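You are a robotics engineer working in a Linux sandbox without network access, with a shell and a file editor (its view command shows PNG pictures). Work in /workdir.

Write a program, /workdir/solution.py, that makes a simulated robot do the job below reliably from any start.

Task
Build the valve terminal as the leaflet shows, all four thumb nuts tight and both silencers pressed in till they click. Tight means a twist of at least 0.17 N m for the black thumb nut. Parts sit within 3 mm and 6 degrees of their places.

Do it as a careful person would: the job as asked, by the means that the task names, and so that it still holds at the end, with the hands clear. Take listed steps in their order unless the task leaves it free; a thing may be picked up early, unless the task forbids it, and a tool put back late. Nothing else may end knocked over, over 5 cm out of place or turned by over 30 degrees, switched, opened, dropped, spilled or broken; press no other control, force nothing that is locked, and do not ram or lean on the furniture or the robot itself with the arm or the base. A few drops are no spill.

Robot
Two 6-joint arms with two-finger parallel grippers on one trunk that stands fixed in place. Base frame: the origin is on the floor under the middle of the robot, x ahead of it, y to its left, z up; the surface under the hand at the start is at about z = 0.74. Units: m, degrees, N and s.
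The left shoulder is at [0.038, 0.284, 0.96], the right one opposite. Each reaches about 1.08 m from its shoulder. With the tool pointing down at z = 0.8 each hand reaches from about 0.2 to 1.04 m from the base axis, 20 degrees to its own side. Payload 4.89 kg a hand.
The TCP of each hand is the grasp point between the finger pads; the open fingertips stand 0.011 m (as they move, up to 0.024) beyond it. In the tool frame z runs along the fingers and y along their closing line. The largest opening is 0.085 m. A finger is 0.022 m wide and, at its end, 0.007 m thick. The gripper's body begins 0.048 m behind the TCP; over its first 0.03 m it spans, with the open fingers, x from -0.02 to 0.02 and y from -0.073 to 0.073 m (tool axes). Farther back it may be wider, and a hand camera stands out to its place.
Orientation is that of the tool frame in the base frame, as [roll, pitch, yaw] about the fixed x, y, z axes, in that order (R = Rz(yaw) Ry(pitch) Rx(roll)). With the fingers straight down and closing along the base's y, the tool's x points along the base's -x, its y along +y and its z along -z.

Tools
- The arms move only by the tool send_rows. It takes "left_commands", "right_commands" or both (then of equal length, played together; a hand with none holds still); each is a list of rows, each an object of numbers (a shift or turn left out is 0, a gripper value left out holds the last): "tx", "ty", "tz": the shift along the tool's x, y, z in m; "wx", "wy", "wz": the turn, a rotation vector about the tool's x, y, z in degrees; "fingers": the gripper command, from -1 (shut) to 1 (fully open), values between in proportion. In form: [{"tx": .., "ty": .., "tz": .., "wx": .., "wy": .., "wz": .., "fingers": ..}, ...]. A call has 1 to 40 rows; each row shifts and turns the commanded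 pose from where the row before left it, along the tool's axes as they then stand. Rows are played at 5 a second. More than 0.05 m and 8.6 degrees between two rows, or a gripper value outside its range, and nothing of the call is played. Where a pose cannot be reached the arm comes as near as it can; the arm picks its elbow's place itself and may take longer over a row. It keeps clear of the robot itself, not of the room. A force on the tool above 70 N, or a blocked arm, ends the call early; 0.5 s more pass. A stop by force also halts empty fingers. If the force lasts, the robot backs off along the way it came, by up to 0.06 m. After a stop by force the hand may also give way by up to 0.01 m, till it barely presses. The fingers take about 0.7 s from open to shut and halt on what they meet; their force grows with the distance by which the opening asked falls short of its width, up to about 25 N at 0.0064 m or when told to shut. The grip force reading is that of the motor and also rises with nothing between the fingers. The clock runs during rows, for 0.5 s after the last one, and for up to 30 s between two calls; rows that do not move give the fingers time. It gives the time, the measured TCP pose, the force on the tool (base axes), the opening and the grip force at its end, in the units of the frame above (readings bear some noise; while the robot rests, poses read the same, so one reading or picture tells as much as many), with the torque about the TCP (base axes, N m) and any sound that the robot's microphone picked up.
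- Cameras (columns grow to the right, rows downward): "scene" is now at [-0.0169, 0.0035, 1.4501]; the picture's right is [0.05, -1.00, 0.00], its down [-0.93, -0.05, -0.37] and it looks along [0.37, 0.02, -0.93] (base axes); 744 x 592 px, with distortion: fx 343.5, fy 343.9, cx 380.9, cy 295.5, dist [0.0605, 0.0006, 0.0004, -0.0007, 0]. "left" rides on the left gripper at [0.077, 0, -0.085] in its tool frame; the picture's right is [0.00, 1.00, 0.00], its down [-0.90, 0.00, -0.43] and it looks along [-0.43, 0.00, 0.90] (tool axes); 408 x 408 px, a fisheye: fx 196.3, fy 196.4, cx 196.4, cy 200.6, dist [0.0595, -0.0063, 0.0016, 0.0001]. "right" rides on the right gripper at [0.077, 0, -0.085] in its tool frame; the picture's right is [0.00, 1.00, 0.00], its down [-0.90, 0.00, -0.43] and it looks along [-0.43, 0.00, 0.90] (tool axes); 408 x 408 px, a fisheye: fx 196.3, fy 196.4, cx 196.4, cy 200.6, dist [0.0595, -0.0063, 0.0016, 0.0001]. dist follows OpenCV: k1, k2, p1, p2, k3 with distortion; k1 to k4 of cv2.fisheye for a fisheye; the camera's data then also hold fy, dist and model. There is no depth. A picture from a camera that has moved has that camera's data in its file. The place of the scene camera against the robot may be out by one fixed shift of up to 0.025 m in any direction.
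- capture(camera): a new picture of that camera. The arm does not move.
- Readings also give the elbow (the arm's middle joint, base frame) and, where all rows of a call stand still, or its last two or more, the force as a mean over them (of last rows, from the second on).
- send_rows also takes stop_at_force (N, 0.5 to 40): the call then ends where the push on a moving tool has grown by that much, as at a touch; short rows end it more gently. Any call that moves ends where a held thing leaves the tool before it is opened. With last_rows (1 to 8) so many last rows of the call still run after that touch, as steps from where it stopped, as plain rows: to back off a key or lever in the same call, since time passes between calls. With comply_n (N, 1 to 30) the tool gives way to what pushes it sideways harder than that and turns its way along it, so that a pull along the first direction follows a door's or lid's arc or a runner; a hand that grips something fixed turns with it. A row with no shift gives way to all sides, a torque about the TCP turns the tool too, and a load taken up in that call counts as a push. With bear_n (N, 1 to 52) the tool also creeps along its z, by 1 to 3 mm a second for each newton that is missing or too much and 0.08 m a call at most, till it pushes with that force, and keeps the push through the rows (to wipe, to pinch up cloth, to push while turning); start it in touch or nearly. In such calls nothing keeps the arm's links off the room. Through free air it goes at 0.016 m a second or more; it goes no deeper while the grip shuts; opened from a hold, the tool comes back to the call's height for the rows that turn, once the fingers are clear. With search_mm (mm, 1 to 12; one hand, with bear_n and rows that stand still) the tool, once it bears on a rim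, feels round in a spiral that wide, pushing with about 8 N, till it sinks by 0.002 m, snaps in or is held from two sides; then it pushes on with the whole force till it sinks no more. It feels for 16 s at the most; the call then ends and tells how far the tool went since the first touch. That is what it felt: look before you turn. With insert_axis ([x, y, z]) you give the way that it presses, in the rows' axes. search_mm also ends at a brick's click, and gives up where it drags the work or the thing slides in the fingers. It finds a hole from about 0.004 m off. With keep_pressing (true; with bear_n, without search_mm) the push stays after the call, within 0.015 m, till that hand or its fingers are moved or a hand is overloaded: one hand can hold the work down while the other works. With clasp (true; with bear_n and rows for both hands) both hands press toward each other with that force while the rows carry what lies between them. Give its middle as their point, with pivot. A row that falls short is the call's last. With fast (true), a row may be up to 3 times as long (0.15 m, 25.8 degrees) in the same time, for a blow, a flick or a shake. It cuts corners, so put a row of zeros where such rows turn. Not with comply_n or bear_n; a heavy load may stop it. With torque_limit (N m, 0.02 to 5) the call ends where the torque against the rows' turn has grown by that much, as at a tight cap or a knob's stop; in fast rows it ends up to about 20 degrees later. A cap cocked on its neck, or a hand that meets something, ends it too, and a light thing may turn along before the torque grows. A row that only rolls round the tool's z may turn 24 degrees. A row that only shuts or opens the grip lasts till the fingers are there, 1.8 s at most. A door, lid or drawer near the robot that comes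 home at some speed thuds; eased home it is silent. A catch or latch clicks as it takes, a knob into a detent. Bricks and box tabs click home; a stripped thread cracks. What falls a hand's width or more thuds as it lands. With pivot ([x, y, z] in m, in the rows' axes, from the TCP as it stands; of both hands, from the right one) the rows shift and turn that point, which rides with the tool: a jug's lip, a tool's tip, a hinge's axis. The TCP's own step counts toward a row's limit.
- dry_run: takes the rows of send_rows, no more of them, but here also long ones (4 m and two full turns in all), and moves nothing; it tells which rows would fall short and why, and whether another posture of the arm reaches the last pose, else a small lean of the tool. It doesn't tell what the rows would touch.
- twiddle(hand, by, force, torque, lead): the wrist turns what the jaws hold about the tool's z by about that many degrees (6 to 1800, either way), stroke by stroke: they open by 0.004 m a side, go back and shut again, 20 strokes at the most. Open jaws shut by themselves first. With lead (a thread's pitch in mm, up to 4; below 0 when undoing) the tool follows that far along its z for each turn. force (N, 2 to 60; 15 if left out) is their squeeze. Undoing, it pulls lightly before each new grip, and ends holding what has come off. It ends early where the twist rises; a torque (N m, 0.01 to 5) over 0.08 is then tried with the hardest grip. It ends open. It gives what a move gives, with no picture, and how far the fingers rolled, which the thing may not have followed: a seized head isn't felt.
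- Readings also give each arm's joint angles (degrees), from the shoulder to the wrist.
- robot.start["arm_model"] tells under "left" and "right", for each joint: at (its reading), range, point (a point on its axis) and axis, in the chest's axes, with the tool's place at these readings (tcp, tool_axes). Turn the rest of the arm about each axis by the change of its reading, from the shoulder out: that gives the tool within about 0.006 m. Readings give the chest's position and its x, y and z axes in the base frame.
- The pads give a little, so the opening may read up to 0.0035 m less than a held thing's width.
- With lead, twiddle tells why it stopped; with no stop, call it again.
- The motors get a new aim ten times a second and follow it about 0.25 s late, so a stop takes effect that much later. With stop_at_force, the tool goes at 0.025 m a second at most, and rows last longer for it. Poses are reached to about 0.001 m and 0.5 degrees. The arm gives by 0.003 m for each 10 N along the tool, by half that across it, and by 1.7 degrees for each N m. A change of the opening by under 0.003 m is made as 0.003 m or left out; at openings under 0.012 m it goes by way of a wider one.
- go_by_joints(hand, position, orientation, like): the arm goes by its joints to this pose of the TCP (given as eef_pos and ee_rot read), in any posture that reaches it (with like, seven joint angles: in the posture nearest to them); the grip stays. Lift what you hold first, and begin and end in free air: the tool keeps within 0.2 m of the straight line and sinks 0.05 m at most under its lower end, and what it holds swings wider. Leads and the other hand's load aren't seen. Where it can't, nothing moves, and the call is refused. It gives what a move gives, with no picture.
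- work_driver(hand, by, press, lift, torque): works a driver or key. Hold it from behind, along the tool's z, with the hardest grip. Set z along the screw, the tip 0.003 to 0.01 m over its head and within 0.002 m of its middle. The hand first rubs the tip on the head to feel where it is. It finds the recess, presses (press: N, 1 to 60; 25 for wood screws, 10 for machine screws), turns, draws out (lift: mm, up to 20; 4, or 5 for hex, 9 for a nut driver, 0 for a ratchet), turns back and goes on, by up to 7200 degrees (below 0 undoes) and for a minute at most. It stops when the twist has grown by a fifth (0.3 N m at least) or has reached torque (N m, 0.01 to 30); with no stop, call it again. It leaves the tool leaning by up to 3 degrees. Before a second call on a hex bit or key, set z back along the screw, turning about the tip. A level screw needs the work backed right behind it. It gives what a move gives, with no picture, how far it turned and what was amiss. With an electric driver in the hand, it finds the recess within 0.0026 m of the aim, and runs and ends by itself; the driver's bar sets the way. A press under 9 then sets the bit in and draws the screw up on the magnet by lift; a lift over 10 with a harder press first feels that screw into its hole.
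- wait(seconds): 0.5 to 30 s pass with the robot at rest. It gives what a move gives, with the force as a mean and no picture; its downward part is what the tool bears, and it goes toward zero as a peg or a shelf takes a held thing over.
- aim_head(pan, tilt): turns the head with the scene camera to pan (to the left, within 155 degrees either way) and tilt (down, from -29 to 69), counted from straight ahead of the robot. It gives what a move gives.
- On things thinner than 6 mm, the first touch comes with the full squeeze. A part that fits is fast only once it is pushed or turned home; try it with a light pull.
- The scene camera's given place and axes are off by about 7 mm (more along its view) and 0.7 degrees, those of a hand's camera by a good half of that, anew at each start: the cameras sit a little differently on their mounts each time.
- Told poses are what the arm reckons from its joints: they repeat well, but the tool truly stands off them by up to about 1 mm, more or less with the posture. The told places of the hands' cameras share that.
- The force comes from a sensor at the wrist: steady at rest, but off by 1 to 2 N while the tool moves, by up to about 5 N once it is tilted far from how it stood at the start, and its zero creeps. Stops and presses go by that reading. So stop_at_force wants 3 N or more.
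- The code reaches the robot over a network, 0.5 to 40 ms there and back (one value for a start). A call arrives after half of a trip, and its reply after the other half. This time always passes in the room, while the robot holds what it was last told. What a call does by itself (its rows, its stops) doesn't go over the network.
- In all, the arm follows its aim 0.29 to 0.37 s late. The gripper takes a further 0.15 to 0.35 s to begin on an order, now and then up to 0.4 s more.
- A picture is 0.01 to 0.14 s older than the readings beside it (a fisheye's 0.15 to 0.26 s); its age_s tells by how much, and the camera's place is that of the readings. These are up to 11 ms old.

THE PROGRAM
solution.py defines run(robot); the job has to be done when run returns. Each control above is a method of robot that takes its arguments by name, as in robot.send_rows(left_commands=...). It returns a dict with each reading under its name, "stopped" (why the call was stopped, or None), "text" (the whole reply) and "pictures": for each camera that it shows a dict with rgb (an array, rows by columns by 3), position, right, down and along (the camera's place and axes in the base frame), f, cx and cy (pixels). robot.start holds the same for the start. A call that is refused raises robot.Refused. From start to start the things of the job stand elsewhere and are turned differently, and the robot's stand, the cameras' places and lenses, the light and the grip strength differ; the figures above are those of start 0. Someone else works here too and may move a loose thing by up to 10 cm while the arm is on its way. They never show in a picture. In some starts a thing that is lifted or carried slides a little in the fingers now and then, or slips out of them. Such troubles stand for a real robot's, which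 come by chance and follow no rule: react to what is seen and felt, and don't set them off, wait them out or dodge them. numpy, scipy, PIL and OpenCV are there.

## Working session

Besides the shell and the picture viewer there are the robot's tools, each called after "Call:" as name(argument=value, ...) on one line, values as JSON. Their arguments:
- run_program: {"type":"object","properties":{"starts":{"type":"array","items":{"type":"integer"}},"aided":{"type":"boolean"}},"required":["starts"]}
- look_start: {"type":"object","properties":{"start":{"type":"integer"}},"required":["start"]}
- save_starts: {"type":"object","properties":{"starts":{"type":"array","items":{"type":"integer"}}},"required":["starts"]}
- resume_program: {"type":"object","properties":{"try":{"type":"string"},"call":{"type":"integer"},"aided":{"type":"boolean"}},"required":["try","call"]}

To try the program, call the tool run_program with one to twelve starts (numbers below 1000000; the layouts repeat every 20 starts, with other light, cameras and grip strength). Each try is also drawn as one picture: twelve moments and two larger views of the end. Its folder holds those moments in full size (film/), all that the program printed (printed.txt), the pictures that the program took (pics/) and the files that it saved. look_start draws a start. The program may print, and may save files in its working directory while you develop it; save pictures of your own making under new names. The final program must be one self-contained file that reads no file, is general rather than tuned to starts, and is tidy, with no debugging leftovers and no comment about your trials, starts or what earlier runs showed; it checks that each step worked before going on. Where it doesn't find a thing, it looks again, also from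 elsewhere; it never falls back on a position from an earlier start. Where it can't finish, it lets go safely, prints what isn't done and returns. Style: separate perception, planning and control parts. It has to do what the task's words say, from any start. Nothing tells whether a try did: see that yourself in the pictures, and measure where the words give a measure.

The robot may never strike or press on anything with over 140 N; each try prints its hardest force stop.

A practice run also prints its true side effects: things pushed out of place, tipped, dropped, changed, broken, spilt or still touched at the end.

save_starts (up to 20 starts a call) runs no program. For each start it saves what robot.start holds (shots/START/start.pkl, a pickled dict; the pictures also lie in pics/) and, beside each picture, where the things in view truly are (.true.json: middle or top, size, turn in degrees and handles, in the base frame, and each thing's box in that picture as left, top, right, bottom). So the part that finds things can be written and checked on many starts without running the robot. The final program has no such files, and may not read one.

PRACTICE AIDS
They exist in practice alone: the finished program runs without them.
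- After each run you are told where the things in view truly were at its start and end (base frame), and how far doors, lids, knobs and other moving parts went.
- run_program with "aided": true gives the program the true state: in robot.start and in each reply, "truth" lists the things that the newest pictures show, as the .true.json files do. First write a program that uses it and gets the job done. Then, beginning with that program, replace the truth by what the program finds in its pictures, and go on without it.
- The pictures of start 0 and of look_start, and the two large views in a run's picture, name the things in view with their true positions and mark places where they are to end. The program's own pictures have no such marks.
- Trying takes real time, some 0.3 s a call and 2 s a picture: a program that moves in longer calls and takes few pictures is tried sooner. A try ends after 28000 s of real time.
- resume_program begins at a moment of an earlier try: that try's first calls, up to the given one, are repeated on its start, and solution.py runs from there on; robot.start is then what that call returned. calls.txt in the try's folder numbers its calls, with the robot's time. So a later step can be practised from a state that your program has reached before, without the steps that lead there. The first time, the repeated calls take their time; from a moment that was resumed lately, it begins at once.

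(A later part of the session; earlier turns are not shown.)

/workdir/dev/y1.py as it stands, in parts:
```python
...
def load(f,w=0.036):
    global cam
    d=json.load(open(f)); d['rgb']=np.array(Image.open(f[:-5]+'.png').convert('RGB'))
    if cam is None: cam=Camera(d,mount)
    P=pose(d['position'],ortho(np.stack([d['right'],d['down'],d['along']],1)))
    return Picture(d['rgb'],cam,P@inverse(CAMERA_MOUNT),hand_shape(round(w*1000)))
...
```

```bash
cd /workdir/dev; cat > /tmp/c1.py <<'E'
import pickle,sys,numpy as np
S=pickle.load(open(f'/workdir/runs/{sys.argv[1]}/shots.pkl','rb'))
last={}
for i,s in enumerate(S):
    for t in s['truth'] or []:
        if 'coil' in t['name'] and t['centre'][2]>0.825 and t['centre'][2]<0.84:
            k=round(t['centre'][1]/0.025)
            k=t['name']
            v=round(t['yaw'],0)
            if abs(last.get(k,999)-v)>1: print(i,s['n'],k,np.round(t['centre'],3),t['yaw'],t['tilt']); last[k]=v
print([ (t['name'],t['yaw']) for t in S[-1]['truth']])
E
python /tmp/c1.py 028_start122
```

```text
81 484 solenoid coil [ 0.467 -0.036  0.835] -89.0 0
109 671 solenoid coil [ 0.467 -0.087  0.835] -93.0 0
109 671 solenoid coil [ 0.467 -0.036  0.835] -89.0 0
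110 675 solenoid coil [ 0.467 -0.087  0.835] -93.0 0
110 675 solenoid coil [ 0.467 -0.036  0.835] -89.0 0
111 679 solenoid coil [ 0.467 -0.087  0.835] -93.0 0
111 679 solenoid coil [ 0.467 -0.036  0.835] -89.0 0
112 684 solenoid coil [ 0.467 -0.087  0.835] -93.0 0
112 684 solenoid coil [ 0.467 -0.036  0.835] -89.0 0
113 688 solenoid coil [ 0.467 -0.087  0.835] -93.0 0
113 688 solenoid coil [ 0.467 -0.036  0.835] -89.0 0
114 692 solenoid coil [ 0.467 -0.087  0.835] -93.0 0
114 692 solenoid coil [ 0.467 -0.036  0.835] -89.0 0
115 696 solenoid coil [ 0.467 -0.087  0.835] -93.0 0
115 696 solenoid coil [ 0.467 -0.036  0.835] -89.0 0
116 703 solenoid coil [ 0.467 -0.087  0.835] -93.0 0
116 703 solenoid coil [ 0.467 -0.036  0.835] -89.0 0
117 714 solenoid coil [ 0.468 -0.088  0.835] -101.0 0
117 714 solenoid coil [ 0.467 -0.036  0.835] -89.0 0
118 718 solenoid coil [ 0.468 -0.088  0.835] -101.0 0
118 718 solenoid coil [ 0.467 -0.036  0.835] -89.0 0
119 722 solenoid coil [ 0.468 -0.088  0.835] -101.0 0
119 722 solenoid coil [ 0.467 -0.036  0.835] -89.0 0
120 726 solenoid coil [ 0.468 -0.088  0.835] -101.0 0
120 726 solenoid coil [ 0.467 -0.036  0.835] -89.0 0
121 730 solenoid coil [ 0.468 -0.088  0.835] -101.0 0
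121 730 solenoid coil [ 0.467 -0.036  0.835] -89.0 0
122 734 solenoid coil [ 0.468 -0.088  0.835] -101.0 0
122 734 solenoid coil [ 0.467 -0.036  0.835] -89.0 0
123 738 solenoid coil [ 0.468 -0.088  0.835] -101.0 0
123 738 solenoid coil [ 0.467 -0.036  0.835] -89.0 0
124 745 solenoid coil [ 0.468 -0.088  0.835] -101.0 0
124 745 solenoid coil [ 0.467 -0.036  0.835] -89.0 0
125 758 solenoid coil [ 0.468 -0.088  0.835] -101.0 0
125 758 solenoid coil [ 0.467 -0.036  0.835] -89.0 0
126 762 solenoid coil [ 0.468 -0.088  0.835] -101.0 0
126 762 solenoid coil [ 0.467 -0.036  0.835] -89.0 0
127 766 solenoid coil [ 0.468 -0.088  0.835] -101.0 0
127 766 solenoid coil [ 0.467 -0.036  0.835] -89.0 0
128 771 solenoid coil [ 0.468 -0.088  0.835] -101.0 0
128 771 solenoid coil [ 0.467 -0.036  0.835] -89.0 0
129 778 solenoid coil [ 0.468 -0.088  0.835] -101.0 0
129 778 solenoid coil [ 0.467 -0.036  0.835] -89.0 0
130 797 solenoid coil [ 0.468 -0.088  0.835] -101.0 0
130 797 solenoid coil [ 0.467 -0.036  0.835] -89.0 0
131 801 solenoid coil [ 0.468 -0.088  0.835] -101.0 0
131 801 solenoid coil [ 0.467 -0.036  0.835] -89.0 0
132 805 solenoid coil [ 0.468 -0.088  0.835] -101.0 0
132 805 solenoid coil [ 0.467 -0.036  0.835] -89.0 0
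133 809 solenoid coil [ 0.468 -0.088  0.835] -101.0 0
133 809 solenoid coil [ 0.467 -0.036  0.835] -89.0 0
134 816 solenoid coil [ 0.468 -0.088  0.835] -101.0 0
134 816 solenoid coil [ 0.467 -0.036  0.835] -89.0 0
135 831 solenoid coil [ 0.468 -0.088  0.835] -101.0 0
135 831 solenoid coil [ 0.467 -0.036  0.835] -89.0 0
136 835 solenoid coil [ 0.468 -0.088  0.835] -101.0 0
136 835 solenoid coil [ 0.467 -0.036  0.835] -89.0 0
137 842 solenoid coil [ 0.468 -0.088  0.835] -101.0 0
137 842 solenoid coil [ 0.467 -0.036  0.835] -89.0 0
138 851 solenoid coil [ 0.468 -0.088  0.835] -101.0 0
138 851 solenoid coil [ 0.467 -0.036  0.835] -89.0 0
139 856 solenoid coil [ 0.468 -0.088  0.835] -101.0 0
139 856 solenoid coil [ 0.467 -0.036  0.835] -89.0 0
140 869 solenoid coil [ 0.468 -0.088  0.835] -101.0 0
140 869 solenoid coil [ 0.468 -0.139  0.835] -89.0 0
141 874 solenoid coil [ 0.468 -0.088  0.835] -101.0 0
141 874 solenoid coil [ 0.468 -0.139  0.835] -89.0 0
142 878 solenoid coil [ 0.468 -0.088  0.835] -101.0 0
142 878 solenoid coil [ 0.468 -0.139  0.835] -89.0 0
143 883 solenoid coil [ 0.468 -0.088  0.835] -101.0 0
143 883 solenoid coil [ 0.468 -0.139  0.835] -89.0 0
144 887 solenoid coil [ 0.468 -0.088  0.835] -101.0 0
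144 887 solenoid coil [ 0.468 -0.139  0.835] -89.0 0
145 894 solenoid coil [ 0.468 -0.088  0.835] -101.0 0
145 894 solenoid coil [ 0.468 -0.139  0.835] -89.0 0
146 914 solenoid coil [ 0.468 -0.088  0.835] -101.0 0
146 914 solenoid coil [ 0.468 -0.139  0.835] -89.0 0
147 918 solenoid coil [ 0.468 -0.088  0.835] -101.0 0
147 918 solenoid coil [ 0.468 -0.139  0.835] -89.0 0
148 922 solenoid coil [ 0.468 -0.088  0.835] -101.0 0
148 922 solenoid coil [ 0.468 -0.139  0.835] -89.0 0
149 926 solenoid coil [ 0.468 -0.088  0.835] -101.0 0
149 926 solenoid coil [ 0.468 -0.139  0.835] -89.0 0
150 932 solenoid coil [ 0.468 -0.088  0.835] -101.0 0
150 932 solenoid coil [ 0.468 -0.139  0.835] -89.0 0
151 937 solenoid coil [ 0.468 -0.088  0.835] -101.0 0
151 937 solenoid coil [ 0.468 -0.139  0.835] -89.0 0
152 942 solenoid coil [ 0.468 -0.088  0.835] -101.0 0
152 942 solenoid coil [ 0.468 -0.139  0.835] -89.0 0
153 946 solenoid coil [ 0.468 -0.088  0.835] -101.0 0
153 946 solenoid coil [ 0.468 -0.139  0.835] -89.0 0
154 950 solenoid coil [ 0.468 -0.088  0.835] -101.0 0
154 950 solenoid coil [ 0.468 -0.139  0.835] -89.0 0
155 954 solenoid coil [ 0.468 -0.088  0.835] -101.0 0
155 954 solenoid coil [ 0.468 -0.139  0.835] -89.0 0
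156 959 solenoid coil [ 0.468 -0.088  0.835] -101.0 0
156 959 solenoid coil [ 0.468 -0.139  0.835] -89.0 0
157 963 solenoid coil [ 0.468 -0.088  0.835] -101.0 0
157 963 solenoid coil [ 0.468 -0.139  0.835] -89.0 0
158 967 solenoid coil [ 0.468 -0.088  0.835] -101.0 0
158 967 solenoid coil [ 0.468 -0.139  0.835] -89.0 0
159 971 solenoid coil [ 0.468 -0.088  0.835] -101.0 0
159 971 solenoid coil [ 0.468 -0.139  0.835] -89.0 0
160 975 solenoid coil [ 0.468 -0.088  0.835] -101.0 0
160 975 solenoid coil [ 0.468 -0.139  0.835] -89.0 0
161 979 solenoid coil [ 0.468 -0.088  0.835] -101.0 0
161 979 solenoid coil [ 0.468 -0.139  0.835] -89.0 0
162 985 solenoid coil [ 0.468 -0.088  0.835] -101.0 0
162 985 solenoid coil [ 0.468 -0.139  0.835] -89.0 0
163 989 solenoid coil [ 0.468 -0.088  0.835] -101.0 0
163 989 solenoid coil [ 0.468 -0.139  0.835] -89.0 0
164 993 solenoid coil [ 0.468 -0.088  0.835] -101.0 0
164 993 solenoid coil [ 0.468 -0.139  0.835] -89.0 0
165 997 solenoid coil [ 0.468 -0.088  0.835] -101.0 0
165 997 solenoid coil [ 0.468 -0.139  0.835] -89.0 0
166 1001 solenoid coil [ 0.468 -0.088  0.835] -101.0 0
166 1001 solenoid coil [ 0.468 -0.139  0.835] -89.0 0
167 1005 solenoid coil [ 0.468 -0.088  0.835] -101.0 0
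167 1005 solenoid coil [ 0.468 -0.139  0.835] -89.0 0
168 1012 solenoid coil [ 0.468 -0.088  0.835] -101.0 0
168 1012 solenoid coil [ 0.468 -0.139  0.835] -89.0 0
169 1027 solenoid coil [ 0.468 -0.088  0.835] -101.0 0
169 1027 solenoid coil [ 0.468 -0.139  0.835] -89.0 0
170 1031 solenoid coil [ 0.468 -0.088  0.835] -101.0 0
170 1031 solenoid coil [ 0.468 -0.139  0.835] -89.0 0
171 1035 solenoid coil [ 0.468 -0.088  0.835] -101.0 0
171 1035 solenoid coil [ 0.468 -0.139  0.835] -89.0 0
172 1039 solenoid coil [ 0.468 -0.088  0.835] -101.0 0
172 1039 solenoid coil [ 0.468 -0.139  0.835] -89.0 0
173 1043 solenoid coil [ 0.468 -0.088  0.835] -101.0 0
173 1043 solenoid coil [ 0.468 -0.139  0.835] -89.0 0
174 1047 solenoid coil [ 0.468 -0.088  0.835] -101.0 0
174 1047 solenoid coil [ 0.468 -0.139  0.835] -89.0 0
175 1051 solenoid coil [ 0.468 -0.088  0.835] -101.0 0
175 1051 solenoid coil [ 0.468 -0.139  0.835] -89.0 0
176 1056 solenoid coil [ 0.468 -0.088  0.835] -101.0 0
176 1056 solenoid coil [ 0.468 -0.139  0.835] -89.0 0
177 1063 solenoid coil [ 0.468 -0.088  0.835] -101.0 0
177 1063 solenoid coil [ 0.468 -0.139  0.835] -89.0 0
178 1075 solenoid coil [ 0.468 -0.088  0.835] -101.0 0
178 1075 solenoid coil [ 0.468 -0.139  0.835] -89.0 0
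179 1079 solenoid coil [ 0.468 -0.088  0.835] -101.0 0
179 1079 solenoid coil [ 0.468 -0.139  0.835] -89.0 0
180 1083 solenoid coil [ 0.468 -0.088  0.835] -101.0 0
180 1083 solenoid coil [ 0.468 -0.139  0.835] -89.0 0
181 1087 solenoid coil [ 0.468 -0.088  0.835] -101.0 0
181 1087 solenoid coil [ 0.468 -0.139  0.835] -89.0 0
182 1091 solenoid coil [ 0.468 -0.088  0.835] -101.0 0
182 1091 solenoid coil [ 0.468 -0.139  0.835] -89.0 0
183 1095 solenoid coil [ 0.468 -0.088  0.835] -101.0 0
183 1095 solenoid coil [ 0.468 -0.139  0.835] -89.0 0
184 1099 solenoid coil [ 0.468 -0.088  0.835] -101.0 0
184 1099 solenoid coil [ 0.468 -0.139  0.835] -89.0 0
185 1103 solenoid coil [ 0.468 -0.088  0.835] -101.0 0
185 1103 solenoid coil [ 0.468 -0.139  0.835] -89.0 0
186 1114 solenoid coil [ 0.468 -0.088  0.835] -101.0 0
186 1114 solenoid coil [ 0.468 -0.139  0.835] -89.0 0
187 1130 solenoid coil [ 0.468 -0.088  0.835] -101.0 0
187 1130 solenoid coil [ 0.468 -0.139  0.835] -89.0 0
188 1134 solenoid coil [ 0.468 -0.088  0.835] -101.0 0
188 1134 solenoid coil [ 0.468 -0.139  0.835] -89.0 0
189 1138 solenoid coil [ 0.468 -0.088  0.835] -101.0 0
189 1138 solenoid coil [ 0.468 -0.139  0.835] -89.0 0
190 1143 solenoid coil [ 0.468 -0.088  0.835] -101.0 0
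190 1143 solenoid coil [ 0.468 -0.139  0.835] -89.0 0
191 1147 solenoid coil [ 0.468 -0.088  0.835] -101.0 0
191 1147 solenoid coil [ 0.468 -0.139  0.835] -89.0 0
192 1151 solenoid coil [ 0.468 -0.088  0.835] -101.0 0
192 1151 solenoid coil [ 0.468 -0.139  0.835] -89.0 0
193 1155 solenoid coil [ 0.468 -0.088  0.835] -101.0 0
193 1155 solenoid coil [ 0.468 -0.139  0.835] -89.0 0
194 1159 solenoid coil [ 0.468 -0.088  0.835] -101.0 0
194 1159 solenoid coil [ 0.468 -0.139  0.835] -89.0 0
195 1166 solenoid coil [ 0.468 -0.088  0.835] -101.0 0
195 1166 solenoid coil [ 0.468 -0.139  0.835] -89.0 0
196 1172 solenoid coil [ 0.468 -0.088  0.835] -101.0 0
196 1172 solenoid coil [ 0.468 -0.139  0.835] -89.0 0
197 1176 solenoid coil [ 0.468 -0.088  0.835] -101.0 0
197 1176 solenoid coil [ 0.468 -0.139  0.835] -89.0 0
198 1180 solenoid coil [ 0.468 -0.088  0.835] -101.0 0
198 1180 solenoid coil [ 0.468 -0.139  0.835] -89.0 0
199 1184 solenoid coil [ 0.468 -0.088  0.835] -101.0 0
199 1184 solenoid coil [ 0.468 -0.139  0.835] -89.0 0
200 1188 solenoid coil [ 0.468 -0.088  0.835] -101.0 0
200 1188 solenoid coil [ 0.468 -0.139  0.835] -89.0 0
201 1192 solenoid coil [ 0.468 -0.088  0.835] -101.0 0
201 1192 solenoid coil [ 0.468 -0.139  0.835] -89.0 0
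202 1196 solenoid coil [ 0.468 -0.088  0.835] -101.0 0
202 1196 solenoid coil [ 0.468 -0.139  0.835] -89.0 0
203 1200 solenoid coil [ 0.468 -0.088  0.835] -101.0 0
203 1200 solenoid coil [ 0.468 -0.139  0.835] -89.0 0
204 1207 solenoid coil [ 0.468 -0.088  0.835] -101.0 0
204 1207 solenoid coil [ 0.468 -0.139  0.835] -89.0 0
205 1213 solenoid coil [ 0.468 -0.088  0.835] -101.0 0
205 1213 solenoid coil [ 0.468 -0.139  0.835] -89.0 0
206 1217 solenoid coil [ 0.468 -0.088  0.835] -101.0 0
206 1217 solenoid coil [ 0.468 -0.139  0.835] -89.0 0
207 1221 solenoid coil [ 0.468 -0.088  0.835] -101.0 0
207 1221 solenoid coil [ 0.468 -0.139  0.835] -89.0 0
208 1226 solenoid coil [ 0.468 -0.088  0.835] -101.0 0
208 1226 solenoid coil [ 0.468 -0.139  0.835] -89.0 0
209 1230 solenoid coil [ 0.468 -0.088  0.835] -101.0 0
209 1230 solenoid coil [ 0.468 -0.139  0.835] -89.0 0
210 1234 solenoid coil [ 0.468 -0.088  0.835] -101.0 0
210 1234 solenoid coil [ 0.468 -0.139  0.835] -89.0 0
211 1238 solenoid coil [ 0.468 -0.088  0.835] -101.0 0
211 1238 solenoid coil [ 0.468 -0.139  0.835] -89.0 0
212 1242 solenoid coil [ 0.468 -0.088  0.835] -101.0 0
212 1242 solenoid coil [ 0.468 -0.139  0.835] -89.0 0
213 1249 solenoid coil [ 0.468 -0.088  0.835] -101.0 0
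213 1249 solenoid coil [ 0.468 -0.139  0.835] -89.0 0
214 1265 solenoid coil [ 0.468 -0.088  0.835] -101.0 0
214 1265 solenoid coil [ 0.468 -0.139  0.835] -89.0 0
215 1269 solenoid coil [ 0.468 -0.088  0.835] -101.0 0
215 1269 solenoid coil [ 0.468 -0.139  0.835] -89.0 0
216 1276 solenoid coil [ 0.468 -0.088  0.835] -101.0 0
216 1276 solenoid coil [ 0.468 -0.139  0.835] -89.0 0
217 1288 solenoid coil [ 0.468 -0.088  0.835] -101.0 0
217 1288 solenoid coil [ 0.468 -0.139  0.835] -89.0 0
218 1292 solenoid coil [ 0.468 -0.088  0.835] -101.0 0
218 1292 solenoid coil [ 0.468 -0.139  0.835] -89.0 0
219 1296 solenoid coil [ 0.468 -0.088  0.835] -101.0 0
219 1296 solenoid coil [ 0.468 -0.139  0.835] -89.0 0
220 1301 solenoid coil [ 0.468 -0.088  0.835] -101.0 0
220 1301 solenoid coil [ 0.468 -0.139  0.835] -89.0 0
221 1307 solenoid coil [ 0.468 -0.088  0.835] -101.0 0
221 1307 solenoid coil [ 0.468 -0.139  0.835] -89.0 0
222 1311 solenoid coil [ 0.468 -0.088  0.835] -101.0 0
222 1311 solenoid coil [ 0.468 -0.139  0.835] -89.0 0
223 1315 solenoid coil [ 0.468 -0.088  0.835] -101.0 0
223 1315 solenoid coil [ 0.468 -0.139  0.835] -89.0 0
224 1320 solenoid coil [ 0.468 -0.088  0.835] -101.0 0
224 1320 solenoid coil [ 0.468 -0.139  0.835] -89.0 0
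225 1327 solenoid coil [ 0.468 -0.088  0.835] -101.0 0
225 1327 solenoid coil [ 0.468 -0.139  0.835] -89.0 0
226 1346 solenoid coil [ 0.468 -0.088  0.835] -101.0 0
226 1346 solenoid coil [ 0.468 -0.139  0.835] -89.0 0
227 1350 solenoid coil [ 0.468 -0.088  0.835] -101.0 0
227 1350 solenoid coil [ 0.468 -0.139  0.835] -89.0 0
228 1354 solenoid coil [ 0.468 -0.088  0.835] -101.0 0
228 1354 solenoid coil [ 0.468 -0.139  0.835] -89.0 0
229 1358 solenoid coil [ 0.468 -0.088  0.835] -101.0 0
229 1358 solenoid coil [ 0.468 -0.139  0.835] -89.0 0
230 1365 solenoid coil [ 0.468 -0.088  0.835] -101.0 0
230 1365 solenoid coil [ 0.468 -0.139  0.835] -89.0 0
231 1381 solenoid coil [ 0.468 -0.088  0.835] -101.0 0
231 1381 solenoid coil [ 0.468 -0.139  0.835] -89.0 0
232 1385 solenoid coil [ 0.468 -0.088  0.835] -101.0 0
232 1385 solenoid coil [ 0.468 -0.139  0.835] -89.0 0
233 1393 solenoid coil [ 0.468 -0.088  0.835] -101.0 0
233 1393 solenoid coil [ 0.468 -0.139  0.835] -89.0 0
234 1402 solenoid coil [ 0.468 -0.088  0.835] -101.0 0
234 1402 solenoid coil [ 0.468 -0.139  0.835] -89.0 0
235 1406 solenoid coil [ 0.468 -0.088  0.835] -101.0 0
235 1406 solenoid coil [ 0.468 -0.139  0.835] -89.0 0
236 1413 solenoid coil [ 0.468 -0.088  0.835] -101.0 0
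236 1413 solenoid coil [ 0.468 -0.139  0.835] -89.0 0
237 1418 solenoid coil [ 0.468 -0.088  0.835] -101.0 0
237 1418 solenoid coil [ 0.468 -0.139  0.835] -89.0 0
238 1587 solenoid coil [ 0.468 -0.088  0.835] -101.0 0
238 1587 solenoid coil [ 0.468 -0.14   0.835] -89.0 0
239 1591 solenoid coil [ 0.468 -0.088  0.835] -101.0 0
239 1591 solenoid coil [ 0.468 -0.14   0.835] -89.0 0
240 1598 solenoid coil [ 0.468 -0.088  0.835] -101.0 0
240 1598 solenoid coil [ 0.468 -0.14   0.835] -89.0 0
241 1612 solenoid coil [ 0.468 -0.088  0.835] -101.0 0
241 1612 solenoid coil [ 0.468 -0.14   0.835] -89.0 0
242 1616 solenoid coil [ 0.468 -0.088  0.835] -101.0 0
242 1616 solenoid coil [ 0.468 -0.14   0.835] -89.0 0
243 1620 solenoid coil [ 0.468 -0.088  0.835] -101.0 0
243 1620 solenoid coil [ 0.468 -0.14   0.835] -89.0 0
244 1625 solenoid coil [ 0.468 -0.088  0.835] -101.0 0
244 1625 solenoid coil [ 0.468 -0.14   0.835] -89.0 0
245 1629 solenoid coil [ 0.468 -0.088  0.835] -101.0 0
245 1629 solenoid coil [ 0.468 -0.14   0.835] -89.0 0
246 1633 solenoid coil [ 0.468 -0.088  0.835] -101.0 0
246 1633 solenoid coil [ 0.468 -0.14   0.835] -89.0 0
247 1637 solenoid coil [ 0.468 -0.088  0.835] -101.0 0
247 1637 solenoid coil [ 0.468 -0.14   0.835] -89.0 0
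248 1641 solenoid coil [ 0.468 -0.088  0.835] -101.0 0
248 1641 solenoid coil [ 0.468 -0.14   0.835] -89.0 0
249 1646 solenoid coil [ 0.468 -0.088  0.835] -101.0 0
249 1646 solenoid coil [ 0.468 -0.14   0.835] -89.0 0
250 1651 solenoid coil [ 0.468 -0.088  0.835] -101.0 0
250 1651 solenoid coil [ 0.468 -0.14   0.835] -89.0 0
251 1655 solenoid coil [ 0.468 -0.088  0.835] -101.0 0
251 1655 solenoid coil [ 0.468 -0.14   0.835] -89.0 0
252 1662 solenoid coil [ 0.468 -0.088  0.835] -101.0 0
252 1662 solenoid coil [ 0.468 -0.14   0.835] -89.0 0
253 1677 solenoid coil [ 0.468 -0.088  0.835] -101.0 0
253 1677 solenoid coil [ 0.468 -0.14   0.835] -89.0 0
254 1681 solenoid coil [ 0.468 -0.088  0.835] -101.0 0
254 1681 solenoid coil [ 0.468 -0.14   0.835] -89.0 0
255 1685 solenoid coil [ 0.468 -0.088  0.835] -101.0 0
255 1685 solenoid coil [ 0.468 -0.14   0.835] -89.0 0
256 1689 solenoid coil [ 0.468 -0.088  0.835] -101.0 0
256 1689 solenoid coil [ 0.468 -0.14   0.835] -89.0 0
257 1696 solenoid coil [ 0.468 -0.088  0.835] -101.0 0
257 1696 solenoid coil [ 0.468 -0.14   0.835] -89.0 0
258 1711 solenoid coil [ 0.468 -0.088  0.835] -101.0 0
258 1711 solenoid coil [ 0.468 -0.14   0.835] -89.0 0
259 1715 solenoid coil [ 0.468 -0.088  0.835] -101.0 0
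259 1715 solenoid coil [ 0.468 -0.14   0.835] -89.0 0
260 1722 solenoid coil [ 0.468 -0.088  0.835] -101.0 0
260 1722 solenoid coil [ 0.468 -0.14   0.835] -89.0 0
261 1731 solenoid coil [ 0.468 -0.088  0.835] -101.0 0
261 1731 solenoid coil [ 0.468 -0.14   0.835] -89.0 0
262 1735 solenoid coil [ 0.468 -0.088  0.835] -101.0 0
262 1735 solenoid coil [ 0.468 -0.14   0.835] -89.0 0
263 1744 solenoid coil [ 0.468 -0.088  0.835] -101.0 0
263 1744 solenoid coil [ 0.468 -0.14   0.835] -89.0 0
264 1749 solenoid coil [ 0.468 -0.088  0.835] -101.0 0
264 1749 solenoid coil [ 0.468 -0.14   0.835] -89.0 0
265 1815 solenoid coil [ 0.468 -0.088  0.835] -101.0 0
265 1815 solenoid coil [ 0.468 -0.14   0.835] -89.0 0
266 1819 solenoid coil [ 0.468 -0.088  0.835] -101.0 0
266 1819 solenoid coil [ 0.468 -0.14   0.835] -89.0 0
267 1823 solenoid coil [ 0.468 -0.088  0.835] -101.0 0
267 1823 solenoid coil [ 0.468 -0.14   0.835] -89.0 0
268 1827 solenoid coil [ 0.468 -0.088  0.835] -101.0 0
268 1827 solenoid coil [ 0.468 -0.14   0.835] -89.0 0
269 1834 solenoid coil [ 0.468 -0.088  0.835] -101.0 0
269 1834 solenoid coil [ 0.468 -0.14   0.835] -89.0 0
270 1844 solenoid coil [ 0.468 -0.088  0.835] -101.0 0
270 1844 solenoid coil [ 0.468 -0.14   0.835] -89.0 0
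271 1848 solenoid coil [ 0.468 -0.088  0.835] -101.0 0
271 1848 solenoid coil [ 0.468 -0.14   0.835] -89.0 0
272 1855 solenoid coil [ 0.468 -0.088  0.835] -101.0 0
272 1855 solenoid coil [ 0.468 -0.14   0.835] -89.0 0
273 1860 solenoid coil [ 0.468 -0.088  0.835] -101.0 0
273 1860 solenoid coil [ 0.468 -0.14   0.835] -89.0 0
274 1929 solenoid coil [ 0.468 -0.088  0.835] -101.0 0
274 1929 solenoid coil [ 0.468 -0.14   0.835] -89.0 0
275 1933 solenoid coil [ 0.468 -0.088  0.835] -101.0 0
275 1933 solenoid coil [ 0.468 -0.14   0.835] -89.0 0
276 1940 solenoid coil [ 0.468 -0.088  0.835] -101.0 0
276 1940 solenoid coil [ 0.468 -0.14   0.835] -89.0 0
277 1953 solenoid coil [ 0.468 -0.088  0.835] -101.0 0
277 1953 solenoid coil [ 0.468 -0.14   0.835] -89.0 0
278 1957 solenoid coil [ 0.468 -0.088  0.835] -101.0 0
278 1957 solenoid coil [ 0.468 -0.14   0.835] -89.0 0
279 1961 solenoid coil [ 0.468 -0.088  0.835] -101.0 0
279 1961 solenoid coil [ 0.468 -0.14   0.835] -89.0 0
280 1971 solenoid coil [ 0.468 -0.088  0.835] -101.0 0
280 1971 solenoid coil [ 0.468 -0.14   0.835] -89.0 0
281 1975 solenoid coil [ 0.468 -0.088  0.835] -101.0 0
281 1975 solenoid coil [ 0.468 -0.14   0.835] -89.0 0
282 1979 solenoid coil [ 0.468 -0.088  0.835] -101.0 0
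282 1979 solenoid coil [ 0.468 -0.14   0.835] -89.0 0
283 1983 solenoid coil [ 0.468 -0.088  0.835] -101.0 0
283 1983 solenoid coil [ 0.468 -0.14   0.835] -89.0 0
284 1987 solenoid coil [ 0.468 -0.088  0.835] -101.0 0
284 1987 solenoid coil [ 0.468 -0.14   0.835] -89.0 0
285 1991 solenoid coil [ 0.468 -0.088  0.835] -101.0 0
285 1991 solenoid coil [ 0.468 -0.14   0.835] -89.0 0
286 1995 solenoid coil [ 0.468 -0.088  0.835] -101.0 0
286 1995 solenoid coil [ 0.468 -0.14   0.835] -89.0 0
287 2000 solenoid coil [ 0.468 -0.088  0.835] -101.0 0
287 2000 solenoid coil [ 0.468 -0.14   0.835] -89.0 0
288 2007 solenoid coil [ 0.468 -0.088  0.835] -101.0 0
288 2007 solenoid coil [ 0.468 -0.14   0.835] -89.0 0
289 2019 solenoid coil [ 0.468 -0.088  0.835] -101.0 0
289 2019 solenoid coil [ 0.468 -0.14   0.835] -89.0 0
290 2023 solenoid coil [ 0.468 -0.088  0.835] -101.0 0
290 2023 solenoid coil [ 0.468 -0.14   0.835] -89.0 0
291 2027 solenoid coil [ 0.468 -0.088  0.835] -101.0 0
291 2027 solenoid coil [ 0.468 -0.14   0.835] -89.0 0
292 2031 solenoid coil [ 0.468 -0.088  0.835] -101.0 0
292 2031 solenoid coil [ 0.468 -0.14   0.835] -89.0 0
293 2035 solenoid coil [ 0.468 -0.088  0.835] -101.0 0
293 2035 solenoid coil [ 0.468 -0.14   0.835] -89.0 0
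294 2039 solenoid coil [ 0.468 -0.088  0.835] -101.0 0
294 2039 solenoid coil [ 0.468 -0.14   0.835] -89.0 0
295 2043 solenoid coil [ 0.468 -0.088  0.835] -101.0 0
295 2043 solenoid coil [ 0.468 -0.14   0.835] -89.0 0
296 2048 solenoid coil [ 0.468 -0.088  0.835] -101.0 0
296 2048 solenoid coil [ 0.468 -0.14   0.835] -89.0 0
297 2055 solenoid coil [ 0.468 -0.088  0.835] -101.0 0
297 2055 solenoid coil [ 0.468 -0.14   0.835] -89.0 0
298 2068 solenoid coil [ 0.468 -0.088  0.835] -101.0 0
298 2068 solenoid coil [ 0.468 -0.14   0.835] -89.0 0
299 2072 solenoid coil [ 0.468 -0.088  0.835] -101.0 0
299 2072 solenoid coil [ 0.468 -0.14   0.835] -89.0 0
300 2076 solenoid coil [ 0.468 -0.088  0.835] -101.0 0
300 2076 solenoid coil [ 0.468 -0.14   0.835] -89.0 0
301 2080 solenoid coil [ 0.468 -0.088  0.835] -101.0 0
301 2080 solenoid coil [ 0.468 -0.14   0.835] -89.0 0
302 2084 solenoid coil [ 0.468 -0.088  0.835] -101.0 0
302 2084 solenoid coil [ 0.468 -0.14   0.835] -89.0 0
303 2088 solenoid coil [ 0.468 -0.088  0.835] -101.0 0
303 2088 solenoid coil [ 0.468 -0.14   0.835] -89.0 0
304 2092 solenoid coil [ 0.468 -0.088  0.835] -101.0 0
304 2092 solenoid coil [ 0.468 -0.14   0.835] -89.0 0
305 2100 solenoid coil [ 0.468 -0.088  0.835] -101.0 0
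305 2100 solenoid coil [ 0.468 -0.14   0.835] -89.0 0
306 2109 solenoid coil [ 0.468 -0.088  0.835] -101.0 0
306 2109 solenoid coil [ 0.468 -0.14   0.835] -89.0 0
307 2124 solenoid coil [ 0.468 -0.088  0.835] -101.0 0
307 2124 solenoid coil [ 0.468 -0.14   0.835] -89.0 0
308 2128 solenoid coil [ 0.468 -0.088  0.835] -101.0 0
308 2128 solenoid coil [ 0.468 -0.14   0.835] -89.0 0
309 2132 solenoid coil [ 0.468 -0.088  0.835] -101.0 0
309 2132 solenoid coil [ 0.468 -0.14   0.835] -89.0 0
310 2136 solenoid coil [ 0.468 -0.088  0.835] -101.0 0
310 2136 solenoid coil [ 0.468 -0.14   0.835] -89.0 0
311 2140 solenoid coil [ 0.468 -0.088  0.835] -101.0 0
311 2140 solenoid coil [ 0.468 -0.14   0.835] -89.0 0
312 2144 solenoid coil [ 0.468 -0.088  0.835] -101.0 0
312 2144 solenoid coil [ 0.468 -0.14   0.835] -89.0 0
313 2148 solenoid coil [ 0.468 -0.088  0.835] -101.0 0
313 2148 solenoid coil [ 0.468 -0.14   0.835] -89.0 0
314 2152 solenoid coil [ 0.468 -0.088  0.835] -101.0 0
314 2152 solenoid coil [ 0.468 -0.14   0.835] -89.0 0
315 2159 solenoid coil [ 0.468 -0.088  0.835] -101.0 0
315 2159 solenoid coil [ 0.468 -0.14   0.835] -89.0 0
316 2180 solenoid coil [ 0.468 -0.088  0.835] -101.0 0
316 2180 solenoid coil [ 0.468 -0.14   0.835] -89.0 0
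317 2184 solenoid coil [ 0.468 -0.088  0.835] -101.0 0
317 2184 solenoid coil [ 0.468 -0.14   0.835] -89.0 0
318 2188 solenoid coil [ 0.468 -0.088  0.835] -101.0 0
318 2188 solenoid coil [ 0.468 -0.14   0.835] -89.0 0
319 2192 solenoid coil [ 0.468 -0.088  0.835] -101.0 0
319 2192 solenoid coil [ 0.468 -0.14   0.835] -89.0 0
320 2196 solenoid coil [ 0.468 -0.088  0.835] -101.0 0
320 2196 solenoid coil [ 0.468 -0.14   0.835] -89.0 0
321 2200 solenoid coil [ 0.468 -0.088  0.835] -101.0 0
321 2200 solenoid coil [ 0.468 -0.14   0.835] -89.0 0
322 2207 solenoid coil [ 0.468 -0.088  0.835] -101.0 0
322 2207 solenoid coil [ 0.468 -0.14   0.835] -89.0 0
323 2222 solenoid coil [ 0.468 -0.088  0.835] -101.0 0
323 2222 solenoid coil [ 0.468 -0.14   0.835] -89.0 0
324 2226 solenoid coil [ 0.468 -0.088  0.835] -101.0 0
324 2226 solenoid coil [ 0.468 -0.14   0.835] -89.0 0
325 2231 solenoid coil [ 0.468 -0.088  0.835] -101.0 0
325 2231 solenoid coil [ 0.468 -0.14   0.835] -89.0 0
326 2235 solenoid coil [ 0.468 -0.088  0.835] -101.0 0
326 2235 solenoid coil [ 0.468 -0.14   0.835] -89.0 0
327 2249 solenoid coil [ 0.468 -0.088  0.835] -101.0 0
327 2249 solenoid coil [ 0.468 -0.14   0.835] -89.0 0
328 2264 solenoid coil [ 0.468 -0.088  0.835] -101.0 0
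328 2264 solenoid coil [ 0.468 -0.14   0.835] -89.0 0
329 2268 solenoid coil [ 0.468 -0.088  0.835] -101.0 0
329 2268 solenoid coil [ 0.468 -0.14   0.835] -89.0 0
330 2272 solenoid coil [ 0.468 -0.088  0.835] -101.0 0
330 2272 solenoid coil [ 0.468 -0.14   0.835] -89.0 0
331 2276 solenoid coil [ 0.468 -0.088  0.835] -101.0 0
331 2276 solenoid coil [ 0.468 -0.14   0.835] -89.0 0
332 2287 solenoid coil [ 0.468 -0.088  0.835] -101.0 0
332 2287 solenoid coil [ 0.468 -0.14   0.835] -89.0 0
333 2303 solenoid coil [ 0.468 -0.088  0.835] -101.0 0
333 2303 solenoid coil [ 0.468 -0.14   0.835] -89.0 0
334 2307 solenoid coil [ 0.468 -0.088  0.835] -101.0 0
334 2307 solenoid coil [ 0.468 -0.14   0.835] -89.0 0
335 2314 solenoid coil [ 0.468 -0.088  0.835] -101.0 0
335 2314 solenoid coil [ 0.468 -0.14   0.835] -89.0 0
336 2324 solenoid coil [ 0.468 -0.088  0.835] -101.0 0
336 2324 solenoid coil [ 0.468 -0.14   0.835] -89.0 0
337 2328 solenoid coil [ 0.468 -0.088  0.835] -101.0 0
337 2328 solenoid coil [ 0.468 -0.14   0.835] -89.0 0
338 2335 solenoid coil [ 0.468 -0.088  0.835] -101.0 0
338 2335 solenoid coil [ 0.468 -0.14   0.835] -89.0 0
339 2340 solenoid coil [ 0.468 -0.088  0.835] -101.0 0
339 2340 solenoid coil [ 0.468 -0.14   0.835] -89.0 0
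340 2407 solenoid coil [ 0.468 -0.088  0.835] -101.0 0
340 2407 solenoid coil [ 0.468 -0.14   0.835] -89.0 0
341 2411 solenoid coil [ 0.468 -0.088  0.835] -101.0 0
341 2411 solenoid coil [ 0.468 -0.14   0.835] -89.0 0
342 2416 solenoid coil [ 0.468 -0.088  0.835] -101.0 0
342 2416 solenoid coil [ 0.468 -0.14   0.835] -89.0 0
343 2420 solenoid coil [ 0.468 -0.088  0.835] -101.0 0
343 2420 solenoid coil [ 0.468 -0.14   0.835] -89.0 0
344 2427 solenoid coil [ 0.468 -0.088  0.835] -101.0 0
344 2427 solenoid coil [ 0.468 -0.14   0.835] -89.0 0
345 2440 solenoid coil [ 0.468 -0.088  0.835] -101.0 0
345 2440 solenoid coil [ 0.468 -0.14   0.835] -89.0 0
346 2445 solenoid coil [ 0.468 -0.088  0.835] -101.0 0
346 2445 solenoid coil [ 0.468 -0.14   0.835] -89.0 0
347 2449 solenoid coil [ 0.468 -0.088  0.835] -101.0 0
347 2449 solenoid coil [ 0.468 -0.14   0.835] -89.0 0
348 2453 solenoid coil [ 0.468 -0.088  0.835] -101.0 0
348 2453 solenoid coil [ 0.468 -0.14   0.835] -89.0 0
349 2457 solenoid coil [ 0.468 -0.088  0.835] -101.0 0
349 2457 solenoid coil [ 0.468 -0.14   0.835] -89.0 0
350 2462 solenoid coil [ 0.468 -0.088  0.835] -101.0 0
350 2462 solenoid coil [ 0.468 -0.14   0.835] -89.0 0
351 2466 solenoid coil [ 0.468 -0.088  0.835] -101.0 0
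351 2466 solenoid coil [ 0.468 -0.14   0.835] -89.0 0
352 2473 solenoid coil [ 0.468 -0.088  0.835] -101.0 0
352 2473 solenoid coil [ 0.468 -0.14   0.835] -89.0 0
353 2482 solenoid coil [ 0.468 -0.088  0.835] -101.0 0
353 2482 solenoid coil [ 0.468 -0.14   0.835] -89.0 0
354 2486 solenoid coil [ 0.468 -0.088  0.835] -101.0 0
354 2486 solenoid coil [ 0.468 -0.14   0.835] -89.0 0
355 2496 solenoid coil [ 0.468 -0.088  0.835] -101.0 0
355 2496 solenoid coil [ 0.468 -0.14   0.835] -89.0 0
356 2501 solenoid coil [ 0.468 -0.088  0.835] -101.0 0
356 2501 solenoid coil [ 0.468 -0.14   0.835] -89.0 0
357 2518 solenoid coil [ 0.468 -0.088  0.835] -101.0 0
357 2518 solenoid coil [ 0.468 -0.14   0.835] -89.0 0
358 2522 solenoid coil [ 0.468 -0.088  0.835] -101.0 0
358 2522 solenoid coil [ 0.468 -0.14   0.835] -89.0 0
359 2526 solenoid coil [ 0.468 -0.088  0.835] -101.0 0
359 2526 solenoid coil [ 0.468 -0.14   0.835] -89.0 0
360 2530 solenoid coil [ 0.468 -0.088  0.835] -101.0 0
360 2530 solenoid coil [ 0.468 -0.14   0.835] -89.0 0
361 2537 solenoid coil [ 0.468 -0.088  0.835] -101.0 0
361 2537 solenoid coil [ 0.468 -0.14   0.835] -89.0 0
362 2550 solenoid coil [ 0.468 -0.088  0.835] -101.0 0
362 2550 solenoid coil [ 0.468 -0.14   0.835] -89.0 0
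363 2556 solenoid coil [ 0.468 -0.088  0.835] -101.0 0
363 2556 solenoid coil [ 0.468 -0.14   0.835] -89.0 0
364 2560 solenoid coil [ 0.468 -0.088  0.835] -101.0 0
364 2560 solenoid coil [ 0.468 -0.14   0.835] -89.0 0
365 2564 solenoid coil [ 0.468 -0.088  0.835] -101.0 0
365 2564 solenoid coil [ 0.468 -0.14   0.835] -89.0 0
366 2568 solenoid coil [ 0.468 -0.088  0.835] -101.0 0
366 2568 solenoid coil [ 0.468 -0.14   0.835] -89.0 0
367 2572 solenoid coil [ 0.468 -0.088  0.835] -101.0 0
367 2572 solenoid coil [ 0.468 -0.14   0.835] -89.0 0
368 2576 solenoid coil [ 0.468 -0.088  0.835] -101.0 0
368 2576 solenoid coil [ 0.468 -0.14   0.835] -89.0 0
369 2583 solenoid coil [ 0.468 -0.088  0.835] -101.0 0
369 2583 solenoid coil [ 0.468 -0.14   0.835] -89.0 0
370 2592 solenoid coil [ 0.468 -0.088  0.835] -101.0 0
370 2592 solenoid coil [ 0.468 -0.14   0.835] -89.0 0
371 2596 solenoid coil [ 0.468 -0.088  0.835] -101.0 0
371 2596 solenoid coil [ 0.468 -0.14   0.835] -89.0 0
372 2615 solenoid coil [ 0.468 -0.088  0.835] -101.0 0
372 2615 solenoid coil [ 0.468 -0.14   0.835] -89.0 0
373 2620 solenoid coil [ 0.468 -0.088  0.835] -101.0 0
373 2620 solenoid coil [ 0.468 -0.14   0.835] -89.0 0
[('valve manifold', -89.0), ('blue valve', -89.0), ('solenoid coil', -101.0), ('green valve', -89.0), ('solenoid coil', -89.0), ('orange valve', -89.0), ('solenoid coil', -89.0), ('red blanking plate', -90.0), ('black thumb nut', -22.0), ('black thumb nut', 140.0), ('black thumb nut', 146.0), ('black thumb nut', 101.0), ('white silencer', 102.0), ('white silencer', -131.0), ('valve terminal board', -89.0), ('valve terminal leaflet', -91.0)]
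```

```bash
cd /workdir/runs; grep -nE "SETBACK|END|DROP|CRASH|NO PLAN|neighbour|hindrance|plan |examined|set down|sweep|search_near" 028_start121/log.txt | cut -c1-170 | head -90
```

```text
6:  51   73.8 p10  sweep 0
23: 119  178.5 p24    examined left 2 blue valve [0.656 0.232 0.774] tilt 0 q 0.85 [err [-0.2  0.9  0.4] yaw -0.1 tilt 0.0/0]
24: 123  185.3 p24    plan left w 26/38 c 0.00 lean 0>0 final True [ 0.531 -0.055  0.789]
27: 132  197.4 p25  DROP blue valve 11
28: 133  201.6 p25  SETBACK the blue valve slipped out of the fingers
30: 136  206.7 p25  search_near [ 0.532 -0.054  0.92 ]
36: 165  254.3 p32    examined left 4 blue valve [0.656 0.048 0.765] tilt 90 q 0.92 [err [0.1 0.1 0.1] yaw -161.6 tilt 90.0/90]
37: 169  263.6 p32    plan left w 44/56 c 1.92 lean 30>60 final False [0.664 0.047 0.797]
41: 183  290.8 p33    set down
45: 199  313.2 p37    examined left 4 blue valve [0.642 0.047 0.797] tilt 90 q 0.73 [err [0.5 0.3 0.5] yaw -0.1 tilt 90.0/90]
46: 203  322.6 p37    plan left w 26/38 c 0.60 lean 45>45 final False [0.636 0.247 0.752]
50: 217  349.3 p38    set down
53: 225  358.0 p40    examined left 2 blue valve [0.635 0.247 0.774] tilt 0 q 0.90 [err [ 0.4 -0.4  0.2] yaw -0.7 tilt 0.0/0]
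54: 229  362.4 p40    plan left w 26/38 c 0.00 lean 0>0 final True [ 0.532 -0.054  0.789]
67: 262  413.9 p46    examined left 2 green valve [ 0.672 -0.032  0.776] tilt 0 q 0.81 [err [ 1.6 -0.2  1.6] yaw -0.0 tilt 0.0/0]
68: 266  420.1 p46    plan left w 26/38 c 0.00 lean 0>0 final True [ 0.526 -0.003  0.789]
71: 275  432.5 p47  DROP green valve 6
73: 276  435.8 p47  SETBACK the green valve slipped out of the fingers
75: 279  440.9 p47  search_near [ 0.708 -0.122  0.9  ]
80: 313  502.3 p54    examined right 4 green valve [ 0.846 -0.061  0.755] tilt 90 q 0.64 [err [ 0.2  0.  -0.2] yaw 11.1 tilt 90.0/90]
81: 318  515.3 p54    plan right w 44/56 c 1.20 lean 45>45 final False [ 0.632 -0.012  0.797]
84: 326  530.2 p55  SETBACK there is no way to carry the green valve
87: 356  551.0 p55    set down
90: 372  579.8 p59    examined right 4 green valve [ 0.846 -0.061  0.754] tilt 90 q 0.65 [err [-0.   0.4 -0.8] yaw -21.1 tilt 89.9/90]
91: 376  591.9 p59    plan right w 44/56 c 1.20 lean 45>45 final False [ 0.632 -0.012  0.797]
94: 384  607.3 p60  SETBACK there is no way to carry the green valve
97: 414  627.7 p60    set down
100: 430  656.5 p64    examined right 4 green valve [ 0.846 -0.06   0.754] tilt 90 q 0.64 [err [ 0.   0.5 -0.9] yaw -26.9 tilt 89.7/90]
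101: 435  667.9 p64    plan right w 44/56 c 1.20 lean 46>45 final False [ 0.632 -0.012  0.797]
104: 443  683.0 p65  SETBACK there is no way to carry the green valve
107: 475  706.3 p65    set down
110: 491  727.6 p69    examined right 4 green valve [ 0.846 -0.058  0.754] tilt 90 q 0.63 [err [-0.4 -0.1 -0.7] yaw 3.9 tilt 90.0/90]
111: 495  738.1 p69    plan right w 44/56 c 1.20 lean 45>45 final False [ 0.632 -0.012  0.797]
114: 503  753.3 p70  SETBACK there is no way to carry the green valve
117: 533  774.4 p70    set down
120: 549  801.6 p74    examined right 4 green valve [ 0.846 -0.058  0.754] tilt 90 q 0.63 [err [-0.3  0.2 -1. ] yaw 18.4 tilt 90.1/90]
121: 553  810.8 p74    plan right w 44/56 c 1.20 lean 45>45 final False [ 0.632 -0.012  0.797]
124: 561  825.8 p75  SETBACK there is no way to carry the green valve
127: 593  849.7 p75    set down
130: 610  874.3 p79    examined right 4 green valve [ 0.846 -0.056  0.754] tilt 90 q 0.60 [err [-0.5 -0.3 -0.8] yaw 0.6 tilt 90.0/90]
131: 614  886.3 p79    plan right w 44/56 c 1.20 lean 47>45 final False [ 0.632 -0.012  0.797]
134: 622  901.2 p80  SETBACK there is no way to carry the green valve
137: 655  925.6 p80    set down
140: 672  952.4 p84    examined right 4 green valve [ 0.846 -0.058  0.754] tilt 90 q 0.66 [err [-0.3  0.5 -0.7] yaw 11.0 tilt 90.0/90]
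141: 676  977.5 p84    plan right w 44/56 c 1.20 lean 45>45 final False [ 0.632 -0.012  0.797]
144: 684  992.6 p85  SETBACK there is no way to carry the green valve
147: 714 1013.2 p85    set down
150: 730 1036.1 p89    examined right 4 green valve [ 0.846 -0.057  0.754] tilt 90 q 0.61 [err [ 0.   0.2 -1.1] yaw 12.5 tilt 90.0/90]
151: 734 1046.5 p89    plan right w 44/56 c 1.20 lean 45>45 final False [ 0.632 -0.012  0.797]
154: 742 1061.6 p90  SETBACK there is no way to carry the green valve
157: 772 1081.7 p90    set down
160: 788 1105.8 p94    examined right 4 green valve [ 0.846 -0.057  0.754] tilt 90 q 0.60 [err [-0.6  0.4 -0.8] yaw 3.6 tilt 90.1/90]
161: 792 1114.7 p94    plan right w 44/56 c 1.20 lean 47>45 final False [ 0.632 -0.012  0.797]
164: 800 1129.7 p95  SETBACK there is no way to carry the green valve
167: 833 1154.6 p95    set down
170: 849 1184.0 p99    examined right 4 green valve [ 0.847 -0.059  0.754] tilt 90 q 0.64 [err [-0.9  0.1 -1. ] yaw 14.4 tilt 90.0/90]
171: 853 1196.3 p99    plan right w 44/56 c 1.20 lean 45>45 final False [ 0.632 -0.012  0.797]
174: 861 1211.7 p100 SETBACK there is no way to carry the green valve
177: 891 1232.6 p100   set down
180: 907 1262.3 p104   examined right 4 green valve [ 0.847 -0.059  0.754] tilt 90 q 0.64 [err [-0.7  0.1 -0.9] yaw -38.1 tilt 89.9/90]
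181: 911 1274.3 p104   plan right w 44/56 c 1.20 lean 45>45 final False [ 0.632 -0.012  0.797]
184: 919 1288.4 p105 SETBACK the green valve slipped out of the fingers
186: 921 1292.5 p105 search_near [ 0.847 -0.059  0.754]
192: 949 1333.7 p112 SETBACK the green valve is no longer where it was seen
196: 968 1369.4 p116   examined right 4 green valve [ 0.796 -0.171  0.753] tilt 90 q 0.85 [err [ 0.1 -0.  -0.4] yaw -137.4 tilt 90.0/90]
197: 972 1380.0 p116   plan right w 44/56 c 1.56 lean 45>45 final False [ 0.648 -0.175  0.797]
201: 987 1407.6 p117   set down
205:1003 1428.0 p121   examined right 4 green valve [ 0.648 -0.153  0.797] tilt 90 q 0.85 [err [-0.7 -0.2  0.3] yaw -0.5 tilt 90.0/90]
206:1007 1437.4 p121   plan right w 26/38 c 0.00 lean 45>45 final False [ 0.528 -0.157  0.752]
210:1021 1463.2 p122   set down
213:1029 1473.8 p124   examined right 2 green valve [ 0.528 -0.157  0.774] tilt 0 q 0.90 [err [-1.1 -0.3  0.5] yaw 0.2 tilt 0.1/0]
214:1033 1483.8 p124   plan right w 26/38 c 0.00 lean 0>0 final True [ 0.526 -0.003  0.789]
228:1079 1566.2 p132   examined left 4 orange valve [0.629 0.479 0.773] tilt 12 q 0.85 [err [-0.7  0.2  0.5] yaw -0.3 tilt 12.4/13]
229:1083 1576.7 p132   plan left w 26/38 c 0.00 lean 12>0 final False [0.595 0.285 0.752]
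232:1092 1588.7 p133 DROP orange valve 11
233:1093 1592.6 p133 SETBACK the orange valve slipped out of the fingers
235:1095 1596.7 p133 search_near [0.594 0.286 0.818]
239:1115 1618.1 p138   examined left 2 orange valve [0.595 0.287 0.774] tilt 0 q 0.84 [err [-1.2  0.5 -0.2] yaw -0.1 tilt 0.0/0]
240:1119 1622.6 p138   plan left w 26/38 c 0.00 lean 0>0 final True [0.519 0.049 0.789]
254:1166 1704.8 p146   examined right 4 red plate [ 0.663 -0.321  0.76 ] tilt 0 q 0.90 [err [-0.7 -0.  -0.3] yaw 0.4 tilt 0.0/0]
255:1170 1714.0 p146   plan right w 26/38 c 0.00 lean 0>0 final True [0.515 0.101 0.789]
258:1179 1726.5 p147 DROP red plate 13
260:1180 1731.3 p147 SETBACK the red plate slipped out of the fingers
262:1182 1735.4 p147 search_near [0.589 0.038 0.908]
267:1202 1773.7 p152   examined right 2 red plate [ 0.663 -0.024  0.76 ] tilt 0 q 0.88 [err [ 0.  -0.2  0.3] yaw -0.3 tilt 0.0/0]
268:1206 1781.9 p152   plan right w 26/38 c 0.00 lean 0>0 final True [0.513 0.1   0.789]
282:1247 1852.4 p160   examined right 4 coil [0.395 0.191 0.767] tilt 0 q 0.71 [err [-0.9  0.  -0. ] yaw 0.1 tilt 0.0/0]
283:1251 1865.5 p160   plan right w 28/40 c 0.00 lean 0>0 final True [ 0.508 -0.057  0.819]
286:1260 1877.7 p161 DROP coil 10
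288:1261 1881.6 p161 SETBACK the coil slipped out of the fingers
```

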